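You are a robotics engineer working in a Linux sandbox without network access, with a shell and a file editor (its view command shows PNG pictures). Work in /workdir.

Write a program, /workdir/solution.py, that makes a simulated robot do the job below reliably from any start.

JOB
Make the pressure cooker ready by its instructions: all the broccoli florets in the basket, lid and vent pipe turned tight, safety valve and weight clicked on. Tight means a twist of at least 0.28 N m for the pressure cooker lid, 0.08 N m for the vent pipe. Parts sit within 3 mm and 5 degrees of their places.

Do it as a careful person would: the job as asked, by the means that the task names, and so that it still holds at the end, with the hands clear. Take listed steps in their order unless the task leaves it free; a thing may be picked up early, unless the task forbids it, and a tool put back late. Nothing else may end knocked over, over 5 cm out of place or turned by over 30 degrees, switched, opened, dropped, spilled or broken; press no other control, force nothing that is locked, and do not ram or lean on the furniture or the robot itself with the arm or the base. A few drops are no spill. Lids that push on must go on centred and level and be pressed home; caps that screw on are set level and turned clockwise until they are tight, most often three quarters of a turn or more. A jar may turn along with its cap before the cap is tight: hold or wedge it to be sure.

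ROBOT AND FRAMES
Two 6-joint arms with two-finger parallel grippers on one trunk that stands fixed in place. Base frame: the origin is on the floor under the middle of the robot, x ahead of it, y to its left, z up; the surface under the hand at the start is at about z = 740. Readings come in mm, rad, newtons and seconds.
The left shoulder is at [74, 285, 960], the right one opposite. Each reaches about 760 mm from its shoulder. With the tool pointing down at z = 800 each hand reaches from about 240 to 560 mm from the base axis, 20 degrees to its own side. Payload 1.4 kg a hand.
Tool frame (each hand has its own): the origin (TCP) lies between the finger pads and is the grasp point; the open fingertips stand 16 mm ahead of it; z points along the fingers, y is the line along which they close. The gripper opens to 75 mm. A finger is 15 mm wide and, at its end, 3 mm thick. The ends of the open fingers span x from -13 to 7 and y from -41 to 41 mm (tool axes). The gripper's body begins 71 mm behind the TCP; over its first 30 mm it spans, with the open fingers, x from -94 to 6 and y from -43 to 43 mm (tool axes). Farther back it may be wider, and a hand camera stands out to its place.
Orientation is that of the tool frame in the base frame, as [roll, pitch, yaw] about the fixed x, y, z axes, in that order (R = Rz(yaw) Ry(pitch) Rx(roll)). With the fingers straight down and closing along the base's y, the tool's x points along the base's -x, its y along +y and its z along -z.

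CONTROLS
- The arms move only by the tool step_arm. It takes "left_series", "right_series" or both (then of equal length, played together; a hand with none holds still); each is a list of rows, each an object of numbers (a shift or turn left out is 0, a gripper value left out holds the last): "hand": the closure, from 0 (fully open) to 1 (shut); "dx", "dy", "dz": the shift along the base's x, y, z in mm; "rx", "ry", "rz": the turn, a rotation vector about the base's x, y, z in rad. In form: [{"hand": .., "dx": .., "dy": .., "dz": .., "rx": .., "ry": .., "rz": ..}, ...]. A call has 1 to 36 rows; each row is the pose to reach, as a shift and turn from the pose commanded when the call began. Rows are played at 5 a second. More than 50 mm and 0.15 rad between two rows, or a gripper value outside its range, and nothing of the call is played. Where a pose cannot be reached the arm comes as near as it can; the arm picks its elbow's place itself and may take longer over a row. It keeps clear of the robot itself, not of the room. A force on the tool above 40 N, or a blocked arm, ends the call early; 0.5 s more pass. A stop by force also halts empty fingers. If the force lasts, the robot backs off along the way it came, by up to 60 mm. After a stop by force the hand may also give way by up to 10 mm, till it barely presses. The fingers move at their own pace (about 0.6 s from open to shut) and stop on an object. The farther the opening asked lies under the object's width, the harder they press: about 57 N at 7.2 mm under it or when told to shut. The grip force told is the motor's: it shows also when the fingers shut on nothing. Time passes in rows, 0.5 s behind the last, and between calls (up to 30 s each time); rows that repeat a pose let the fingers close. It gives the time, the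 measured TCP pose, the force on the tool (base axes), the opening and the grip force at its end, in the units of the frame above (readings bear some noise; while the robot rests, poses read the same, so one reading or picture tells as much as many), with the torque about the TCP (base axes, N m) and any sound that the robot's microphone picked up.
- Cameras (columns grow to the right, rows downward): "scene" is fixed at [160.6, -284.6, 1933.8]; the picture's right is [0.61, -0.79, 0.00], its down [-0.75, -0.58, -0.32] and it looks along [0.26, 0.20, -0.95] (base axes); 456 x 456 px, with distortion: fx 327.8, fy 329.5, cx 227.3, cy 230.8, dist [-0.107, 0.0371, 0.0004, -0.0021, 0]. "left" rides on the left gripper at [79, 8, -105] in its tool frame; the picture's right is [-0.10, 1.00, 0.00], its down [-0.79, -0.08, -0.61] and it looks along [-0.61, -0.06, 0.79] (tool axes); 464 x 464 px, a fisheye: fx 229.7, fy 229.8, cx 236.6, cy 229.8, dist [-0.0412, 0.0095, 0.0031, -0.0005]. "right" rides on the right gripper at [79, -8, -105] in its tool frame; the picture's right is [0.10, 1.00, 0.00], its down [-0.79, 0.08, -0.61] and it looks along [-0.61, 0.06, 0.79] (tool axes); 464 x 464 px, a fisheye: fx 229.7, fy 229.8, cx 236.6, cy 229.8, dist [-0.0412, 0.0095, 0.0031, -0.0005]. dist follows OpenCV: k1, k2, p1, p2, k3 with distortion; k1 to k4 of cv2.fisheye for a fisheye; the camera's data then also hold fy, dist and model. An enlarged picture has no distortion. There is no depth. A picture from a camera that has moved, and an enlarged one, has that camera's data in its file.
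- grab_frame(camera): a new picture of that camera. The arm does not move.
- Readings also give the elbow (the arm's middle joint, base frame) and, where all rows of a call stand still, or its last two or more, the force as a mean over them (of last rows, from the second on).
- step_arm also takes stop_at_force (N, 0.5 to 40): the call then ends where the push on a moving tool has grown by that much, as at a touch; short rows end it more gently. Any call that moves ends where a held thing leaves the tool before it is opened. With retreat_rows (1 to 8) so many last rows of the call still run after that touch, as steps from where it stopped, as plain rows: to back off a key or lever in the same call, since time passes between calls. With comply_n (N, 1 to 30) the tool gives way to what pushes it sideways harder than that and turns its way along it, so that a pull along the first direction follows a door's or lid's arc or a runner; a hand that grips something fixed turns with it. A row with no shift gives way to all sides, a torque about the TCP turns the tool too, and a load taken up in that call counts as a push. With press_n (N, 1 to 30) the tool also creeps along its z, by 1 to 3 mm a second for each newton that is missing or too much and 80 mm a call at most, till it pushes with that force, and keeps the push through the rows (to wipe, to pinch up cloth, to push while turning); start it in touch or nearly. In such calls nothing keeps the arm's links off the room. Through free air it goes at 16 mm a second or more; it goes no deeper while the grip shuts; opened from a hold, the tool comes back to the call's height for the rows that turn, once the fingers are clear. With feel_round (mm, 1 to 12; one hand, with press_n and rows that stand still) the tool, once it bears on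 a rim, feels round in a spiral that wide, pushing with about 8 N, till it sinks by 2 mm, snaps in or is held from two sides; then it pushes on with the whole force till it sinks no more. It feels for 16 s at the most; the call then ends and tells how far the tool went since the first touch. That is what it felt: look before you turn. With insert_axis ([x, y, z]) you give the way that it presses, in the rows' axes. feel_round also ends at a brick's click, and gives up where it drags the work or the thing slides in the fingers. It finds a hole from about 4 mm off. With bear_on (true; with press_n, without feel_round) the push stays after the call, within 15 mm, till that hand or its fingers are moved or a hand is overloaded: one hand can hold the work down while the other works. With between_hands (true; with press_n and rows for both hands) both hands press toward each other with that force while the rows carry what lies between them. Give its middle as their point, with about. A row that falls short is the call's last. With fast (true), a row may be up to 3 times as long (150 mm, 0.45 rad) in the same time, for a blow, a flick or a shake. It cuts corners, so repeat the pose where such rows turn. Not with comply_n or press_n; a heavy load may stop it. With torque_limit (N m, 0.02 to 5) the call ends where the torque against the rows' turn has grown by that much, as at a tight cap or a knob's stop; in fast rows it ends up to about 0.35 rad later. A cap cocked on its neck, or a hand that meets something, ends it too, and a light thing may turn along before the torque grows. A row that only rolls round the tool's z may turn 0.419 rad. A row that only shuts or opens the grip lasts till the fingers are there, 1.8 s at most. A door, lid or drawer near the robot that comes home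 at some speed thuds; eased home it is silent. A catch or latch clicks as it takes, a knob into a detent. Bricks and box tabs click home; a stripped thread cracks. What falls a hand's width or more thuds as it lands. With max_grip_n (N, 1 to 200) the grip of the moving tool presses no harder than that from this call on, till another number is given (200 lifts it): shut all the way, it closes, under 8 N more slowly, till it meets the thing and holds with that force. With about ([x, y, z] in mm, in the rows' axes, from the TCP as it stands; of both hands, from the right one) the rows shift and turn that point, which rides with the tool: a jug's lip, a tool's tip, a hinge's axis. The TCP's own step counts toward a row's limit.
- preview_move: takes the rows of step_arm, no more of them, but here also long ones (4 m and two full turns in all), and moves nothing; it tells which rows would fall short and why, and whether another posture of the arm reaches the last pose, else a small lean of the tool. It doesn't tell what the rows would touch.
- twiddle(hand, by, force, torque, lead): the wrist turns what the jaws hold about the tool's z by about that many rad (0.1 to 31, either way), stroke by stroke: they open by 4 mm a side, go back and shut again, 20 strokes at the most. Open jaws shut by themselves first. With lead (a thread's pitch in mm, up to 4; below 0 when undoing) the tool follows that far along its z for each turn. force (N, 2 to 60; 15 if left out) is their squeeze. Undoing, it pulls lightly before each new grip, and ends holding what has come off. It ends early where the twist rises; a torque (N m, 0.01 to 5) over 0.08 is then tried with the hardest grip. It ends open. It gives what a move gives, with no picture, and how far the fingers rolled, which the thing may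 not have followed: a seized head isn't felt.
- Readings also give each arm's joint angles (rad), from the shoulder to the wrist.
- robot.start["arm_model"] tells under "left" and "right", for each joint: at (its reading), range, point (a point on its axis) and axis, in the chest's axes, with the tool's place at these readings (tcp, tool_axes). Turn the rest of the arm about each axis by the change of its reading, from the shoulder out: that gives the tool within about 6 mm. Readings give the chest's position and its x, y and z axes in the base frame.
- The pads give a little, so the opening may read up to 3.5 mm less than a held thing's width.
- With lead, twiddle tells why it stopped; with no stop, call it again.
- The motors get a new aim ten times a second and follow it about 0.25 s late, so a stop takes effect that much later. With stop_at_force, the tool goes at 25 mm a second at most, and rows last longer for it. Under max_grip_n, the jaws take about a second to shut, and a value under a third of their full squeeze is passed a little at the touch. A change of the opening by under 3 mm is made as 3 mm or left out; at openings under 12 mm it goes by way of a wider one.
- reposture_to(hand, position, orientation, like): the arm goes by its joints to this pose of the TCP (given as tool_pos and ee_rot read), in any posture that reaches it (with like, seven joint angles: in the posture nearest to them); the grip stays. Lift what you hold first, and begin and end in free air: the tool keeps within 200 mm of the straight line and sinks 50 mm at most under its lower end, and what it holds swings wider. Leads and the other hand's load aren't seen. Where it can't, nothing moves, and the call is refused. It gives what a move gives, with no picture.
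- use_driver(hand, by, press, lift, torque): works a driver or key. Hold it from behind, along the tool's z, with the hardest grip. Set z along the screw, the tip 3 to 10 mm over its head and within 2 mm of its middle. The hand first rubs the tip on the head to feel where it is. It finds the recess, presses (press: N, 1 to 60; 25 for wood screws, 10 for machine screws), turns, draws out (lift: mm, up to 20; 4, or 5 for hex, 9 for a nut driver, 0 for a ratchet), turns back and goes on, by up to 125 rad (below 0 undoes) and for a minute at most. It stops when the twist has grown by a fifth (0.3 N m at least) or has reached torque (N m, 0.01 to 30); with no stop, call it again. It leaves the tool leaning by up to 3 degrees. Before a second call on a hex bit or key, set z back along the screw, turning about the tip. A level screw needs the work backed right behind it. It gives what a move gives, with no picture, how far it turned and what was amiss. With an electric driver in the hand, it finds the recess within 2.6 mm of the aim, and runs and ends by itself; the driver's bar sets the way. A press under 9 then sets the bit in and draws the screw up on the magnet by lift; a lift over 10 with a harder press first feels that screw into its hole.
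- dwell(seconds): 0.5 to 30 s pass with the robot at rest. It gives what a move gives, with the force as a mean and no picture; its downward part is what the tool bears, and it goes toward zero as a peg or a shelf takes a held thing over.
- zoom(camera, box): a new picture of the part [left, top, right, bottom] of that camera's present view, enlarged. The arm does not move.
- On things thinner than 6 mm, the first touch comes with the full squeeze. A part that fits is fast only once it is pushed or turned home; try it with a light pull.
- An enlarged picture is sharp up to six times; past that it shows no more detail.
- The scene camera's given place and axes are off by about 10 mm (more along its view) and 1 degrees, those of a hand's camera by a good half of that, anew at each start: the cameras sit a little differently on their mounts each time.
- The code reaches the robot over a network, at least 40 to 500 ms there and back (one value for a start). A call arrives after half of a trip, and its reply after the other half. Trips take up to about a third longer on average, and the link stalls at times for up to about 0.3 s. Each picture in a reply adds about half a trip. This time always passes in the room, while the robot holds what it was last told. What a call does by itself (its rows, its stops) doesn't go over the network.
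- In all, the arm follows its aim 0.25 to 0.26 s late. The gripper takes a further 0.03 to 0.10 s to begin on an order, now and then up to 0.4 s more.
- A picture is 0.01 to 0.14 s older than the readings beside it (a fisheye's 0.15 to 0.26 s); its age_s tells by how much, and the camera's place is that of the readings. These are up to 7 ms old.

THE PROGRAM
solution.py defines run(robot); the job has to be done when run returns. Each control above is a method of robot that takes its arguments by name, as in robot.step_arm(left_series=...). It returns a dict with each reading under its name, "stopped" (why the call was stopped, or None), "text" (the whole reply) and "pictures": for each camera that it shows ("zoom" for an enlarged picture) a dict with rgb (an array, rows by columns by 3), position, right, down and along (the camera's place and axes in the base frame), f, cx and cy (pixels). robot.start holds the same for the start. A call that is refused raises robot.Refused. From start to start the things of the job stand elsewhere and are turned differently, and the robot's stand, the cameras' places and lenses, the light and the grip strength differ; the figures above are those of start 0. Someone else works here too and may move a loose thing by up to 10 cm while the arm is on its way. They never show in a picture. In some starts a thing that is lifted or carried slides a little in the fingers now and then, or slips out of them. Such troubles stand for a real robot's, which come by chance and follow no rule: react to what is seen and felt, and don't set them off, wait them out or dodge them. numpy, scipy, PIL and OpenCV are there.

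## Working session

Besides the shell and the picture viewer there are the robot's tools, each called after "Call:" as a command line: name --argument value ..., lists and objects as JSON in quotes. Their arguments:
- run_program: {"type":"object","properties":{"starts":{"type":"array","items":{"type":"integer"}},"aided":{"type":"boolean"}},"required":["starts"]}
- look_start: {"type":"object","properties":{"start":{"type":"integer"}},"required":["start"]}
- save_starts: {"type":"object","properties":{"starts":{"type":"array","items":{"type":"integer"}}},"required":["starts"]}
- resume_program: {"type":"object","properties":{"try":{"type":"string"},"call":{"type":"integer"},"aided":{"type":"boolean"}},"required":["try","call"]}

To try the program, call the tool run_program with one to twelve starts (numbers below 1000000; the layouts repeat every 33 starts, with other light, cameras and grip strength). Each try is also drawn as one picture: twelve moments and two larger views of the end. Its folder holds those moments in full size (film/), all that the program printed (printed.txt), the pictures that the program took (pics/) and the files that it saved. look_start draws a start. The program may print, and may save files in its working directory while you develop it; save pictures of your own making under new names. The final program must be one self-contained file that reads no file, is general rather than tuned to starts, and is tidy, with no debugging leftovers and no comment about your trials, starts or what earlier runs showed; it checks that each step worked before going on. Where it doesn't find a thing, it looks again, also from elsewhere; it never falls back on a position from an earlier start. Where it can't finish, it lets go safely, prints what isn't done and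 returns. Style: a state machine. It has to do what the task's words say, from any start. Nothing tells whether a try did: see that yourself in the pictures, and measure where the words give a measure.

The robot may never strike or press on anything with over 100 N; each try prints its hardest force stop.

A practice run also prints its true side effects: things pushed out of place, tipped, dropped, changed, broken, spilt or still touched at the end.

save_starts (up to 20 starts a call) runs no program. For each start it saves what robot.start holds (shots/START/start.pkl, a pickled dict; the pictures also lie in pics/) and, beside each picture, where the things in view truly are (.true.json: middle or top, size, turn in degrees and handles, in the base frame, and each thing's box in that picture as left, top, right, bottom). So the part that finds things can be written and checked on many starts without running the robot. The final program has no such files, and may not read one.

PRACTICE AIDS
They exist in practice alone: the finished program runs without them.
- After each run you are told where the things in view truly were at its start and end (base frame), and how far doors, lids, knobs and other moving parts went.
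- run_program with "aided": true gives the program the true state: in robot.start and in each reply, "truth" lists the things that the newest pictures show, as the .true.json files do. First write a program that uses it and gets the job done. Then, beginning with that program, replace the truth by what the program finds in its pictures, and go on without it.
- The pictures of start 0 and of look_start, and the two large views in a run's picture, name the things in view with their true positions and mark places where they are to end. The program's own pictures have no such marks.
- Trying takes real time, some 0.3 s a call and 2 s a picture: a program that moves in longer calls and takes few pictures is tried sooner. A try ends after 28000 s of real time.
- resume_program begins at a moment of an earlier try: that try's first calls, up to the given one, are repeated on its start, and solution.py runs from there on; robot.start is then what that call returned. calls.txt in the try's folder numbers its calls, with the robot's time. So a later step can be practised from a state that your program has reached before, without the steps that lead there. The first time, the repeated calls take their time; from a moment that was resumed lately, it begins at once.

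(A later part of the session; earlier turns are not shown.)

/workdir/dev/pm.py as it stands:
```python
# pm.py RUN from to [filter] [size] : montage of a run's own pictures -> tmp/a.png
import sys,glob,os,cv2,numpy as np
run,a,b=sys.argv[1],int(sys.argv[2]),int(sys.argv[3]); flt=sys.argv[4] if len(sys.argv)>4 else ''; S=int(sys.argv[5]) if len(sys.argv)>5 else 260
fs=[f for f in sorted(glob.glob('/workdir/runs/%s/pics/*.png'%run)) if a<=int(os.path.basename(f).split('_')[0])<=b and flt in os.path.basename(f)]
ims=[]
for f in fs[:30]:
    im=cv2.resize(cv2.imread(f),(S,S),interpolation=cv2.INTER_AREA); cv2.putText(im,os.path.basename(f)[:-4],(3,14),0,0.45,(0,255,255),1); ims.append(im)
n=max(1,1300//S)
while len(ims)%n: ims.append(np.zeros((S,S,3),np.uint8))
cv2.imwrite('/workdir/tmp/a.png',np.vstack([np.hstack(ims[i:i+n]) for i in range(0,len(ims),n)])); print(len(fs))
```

View /workdir/tmp/a.png

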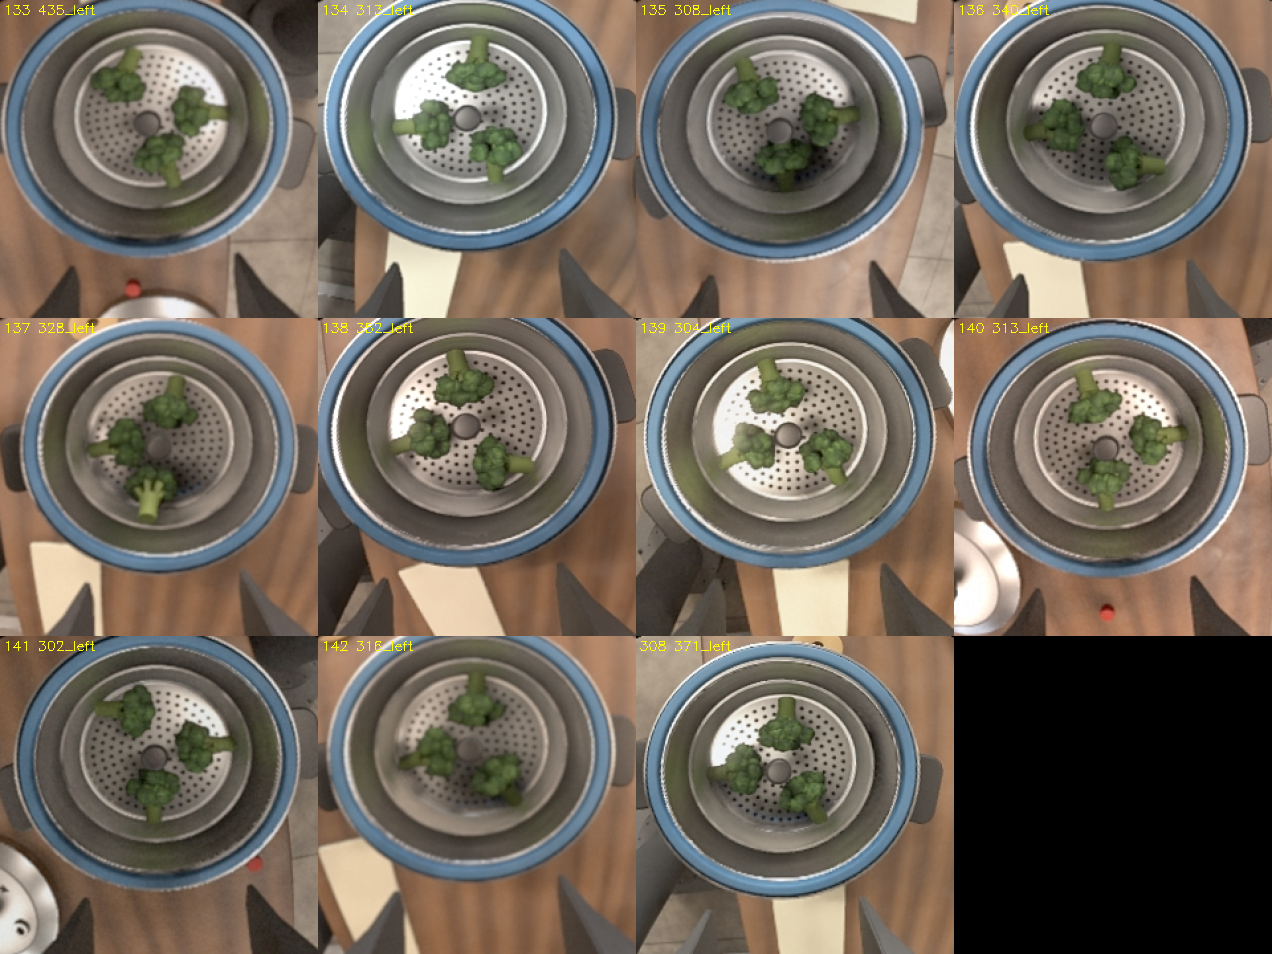

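```bash
cd /workdir && ls runs/056_start139/pics | grep png | awk -F_ '$1>304' | tr '\n' ' ' | sed 's/.png//g' | cut -c1-1500; python3 dev/pm.py 056_start139 440 860 zoom 215
```

```text
306_left 310_left 316_left 320_left 328_left 332_left 339_left 342_left 344_left 353_left 355_left 359_left 370_left 373_zoom 375_zoom 379_zoom 385_zoom 388_zoom 395_zoom 399_zoom 405_zoom 408_left 409_zoom 411_zoom 413_zoom 417_left 418_zoom 422_left 423_zoom 425_zoom 427_zoom 438_zoom 442_zoom 450_zoom 455_zoom 465_zoom 467_zoom 477_zoom 481_zoom 489_zoom 492_zoom 502_zoom 505_zoom 514_zoom 518_zoom 529_zoom 533_zoom 541_zoom 545_zoom 554_zoom 558_zoom 568_zoom 572_zoom 581_zoom 585_zoom 595_zoom 599_zoom 607_zoom 611_zoom 620_zoom 625_zoom 635_zoom 639_zoom 648_zoom 652_zoom 662_zoom 666_zoom 675_zoom 677_zoom 686_zoom 689_zoom 699_zoom 702_zoom 712_zoom 716_zoom 725_left 727_left 728_zoom 732_zoom 734_zoom 737_zoom 743_zoom 745_left 746_zoom 748_zoom 750_zoom 752_zoom 757_left 758_zoom 762_left 763_zoom 772_left 773_zoom 776_zoom 779_zoom 782_zoom 788_zoom 790_zoom 799_zoom 803_zoom 808_zoom 813_left 814_zoom 816_zoom 818_zoom 820_zoom 822_zoom 827_left 828_zoom 832_left 833_zoom 842_left 843_zoom 
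71
```

View /workdir/tmp/a.png

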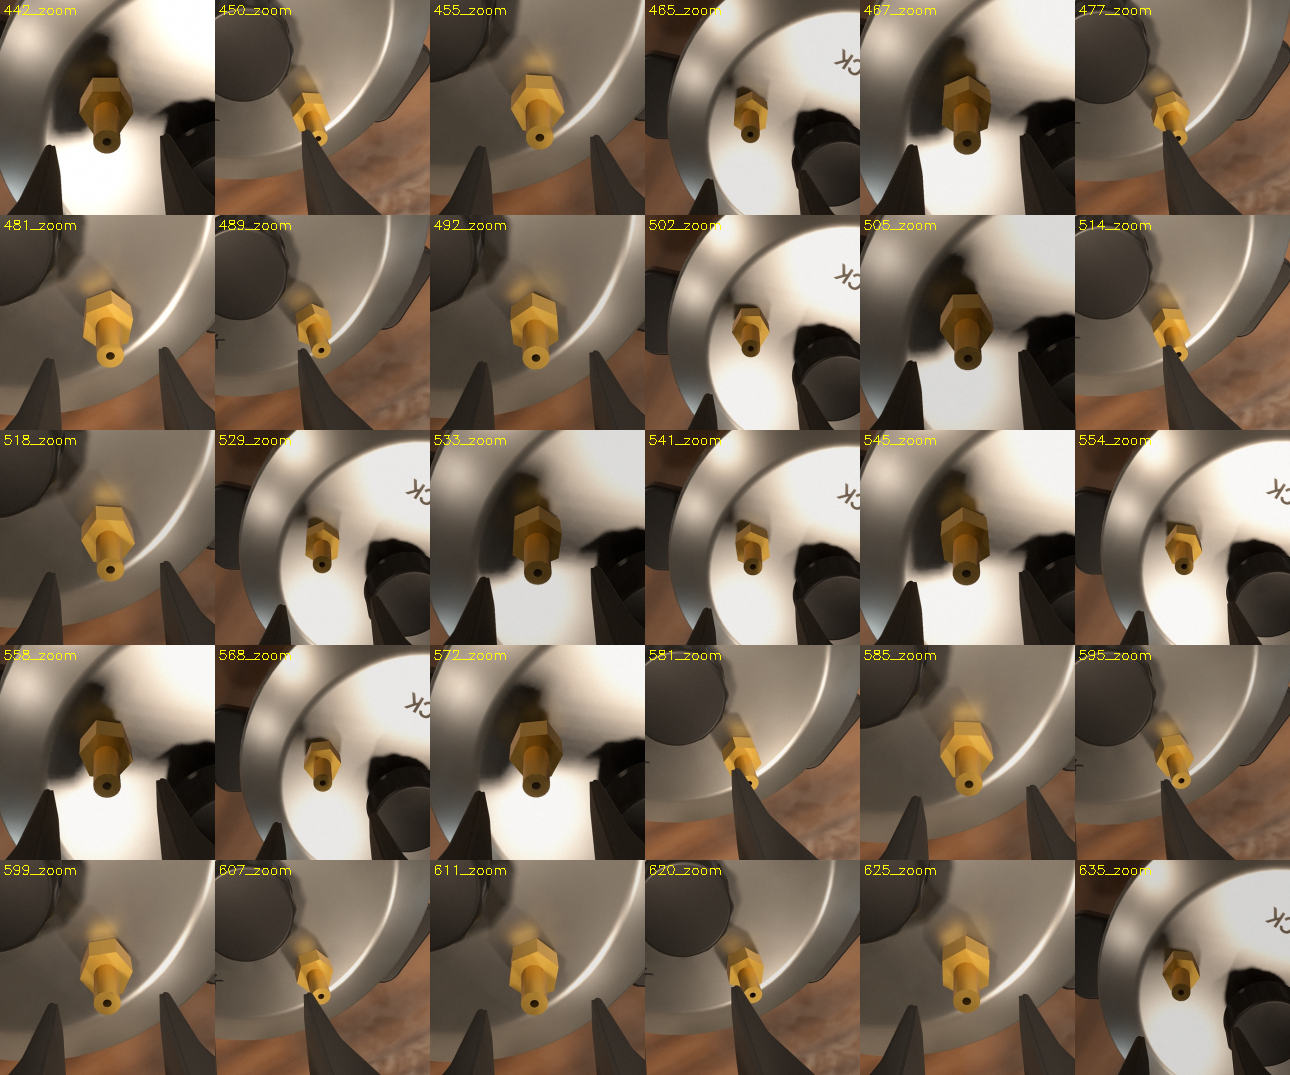

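```bash
cd /workdir && wc -l solution.py && grep -n '^\s*#' solution.py | cut -c1-140; echo ---; grep -n -i -E '\bopen\(|pickle|truth|aided|debug|trial|\bruns? [0-9]|start [0-9]|layout|TODO|sleep|import os' solution.py; echo ---; grep -n 'print(' solution.py; awk 'length>120' solution.py | wc -l; cmp solution.py runs/054_start111/solution.py && echo "unchanged since the 33 tries"
```

```text
2723 solution.py
28:# ---------------------------------------------------------------- geometry
143:# ---------------------------------------------------------------- the arm's reach and the hand's shape
264:# ---------------------------------------------------------------- pictures
359:# ---------------------------------------------------------------- fitting edge models to pictures
361:# What changes in the logarithms of red, green and blue on leaving a thing across its edge.
554:# ---------------------------------------------------------------- the parts' shapes (origin under the middle, z up)
666:# ---------------------------------------------------------------- the things and how each is seen and held
1085:# ---------------------------------------------------------------- moving one arm
1368:# ---------------------------------------------------------------- calibrating the arms on what they see
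1423:# ---------------------------------------------------------------- searching the table
1628:# ---------------------------------------------------------------- planning grips, stopovers and the pot's way
1829:# ---------------------------------------------------------------- finding, taking and setting down
1831:# Azimuth (degrees), radius, height, pitch and roll (degrees) of the postures from which the table is searched.
2184:# ---------------------------------------------------------------- the job's states
---
---
2708:        print("Not done: " + ", ".join(STEPS[step] for step in self.undone) if self.undone else "Done.")
2717:            print("Trouble: %s." % trouble)
0
unchanged since the 33 tries
```

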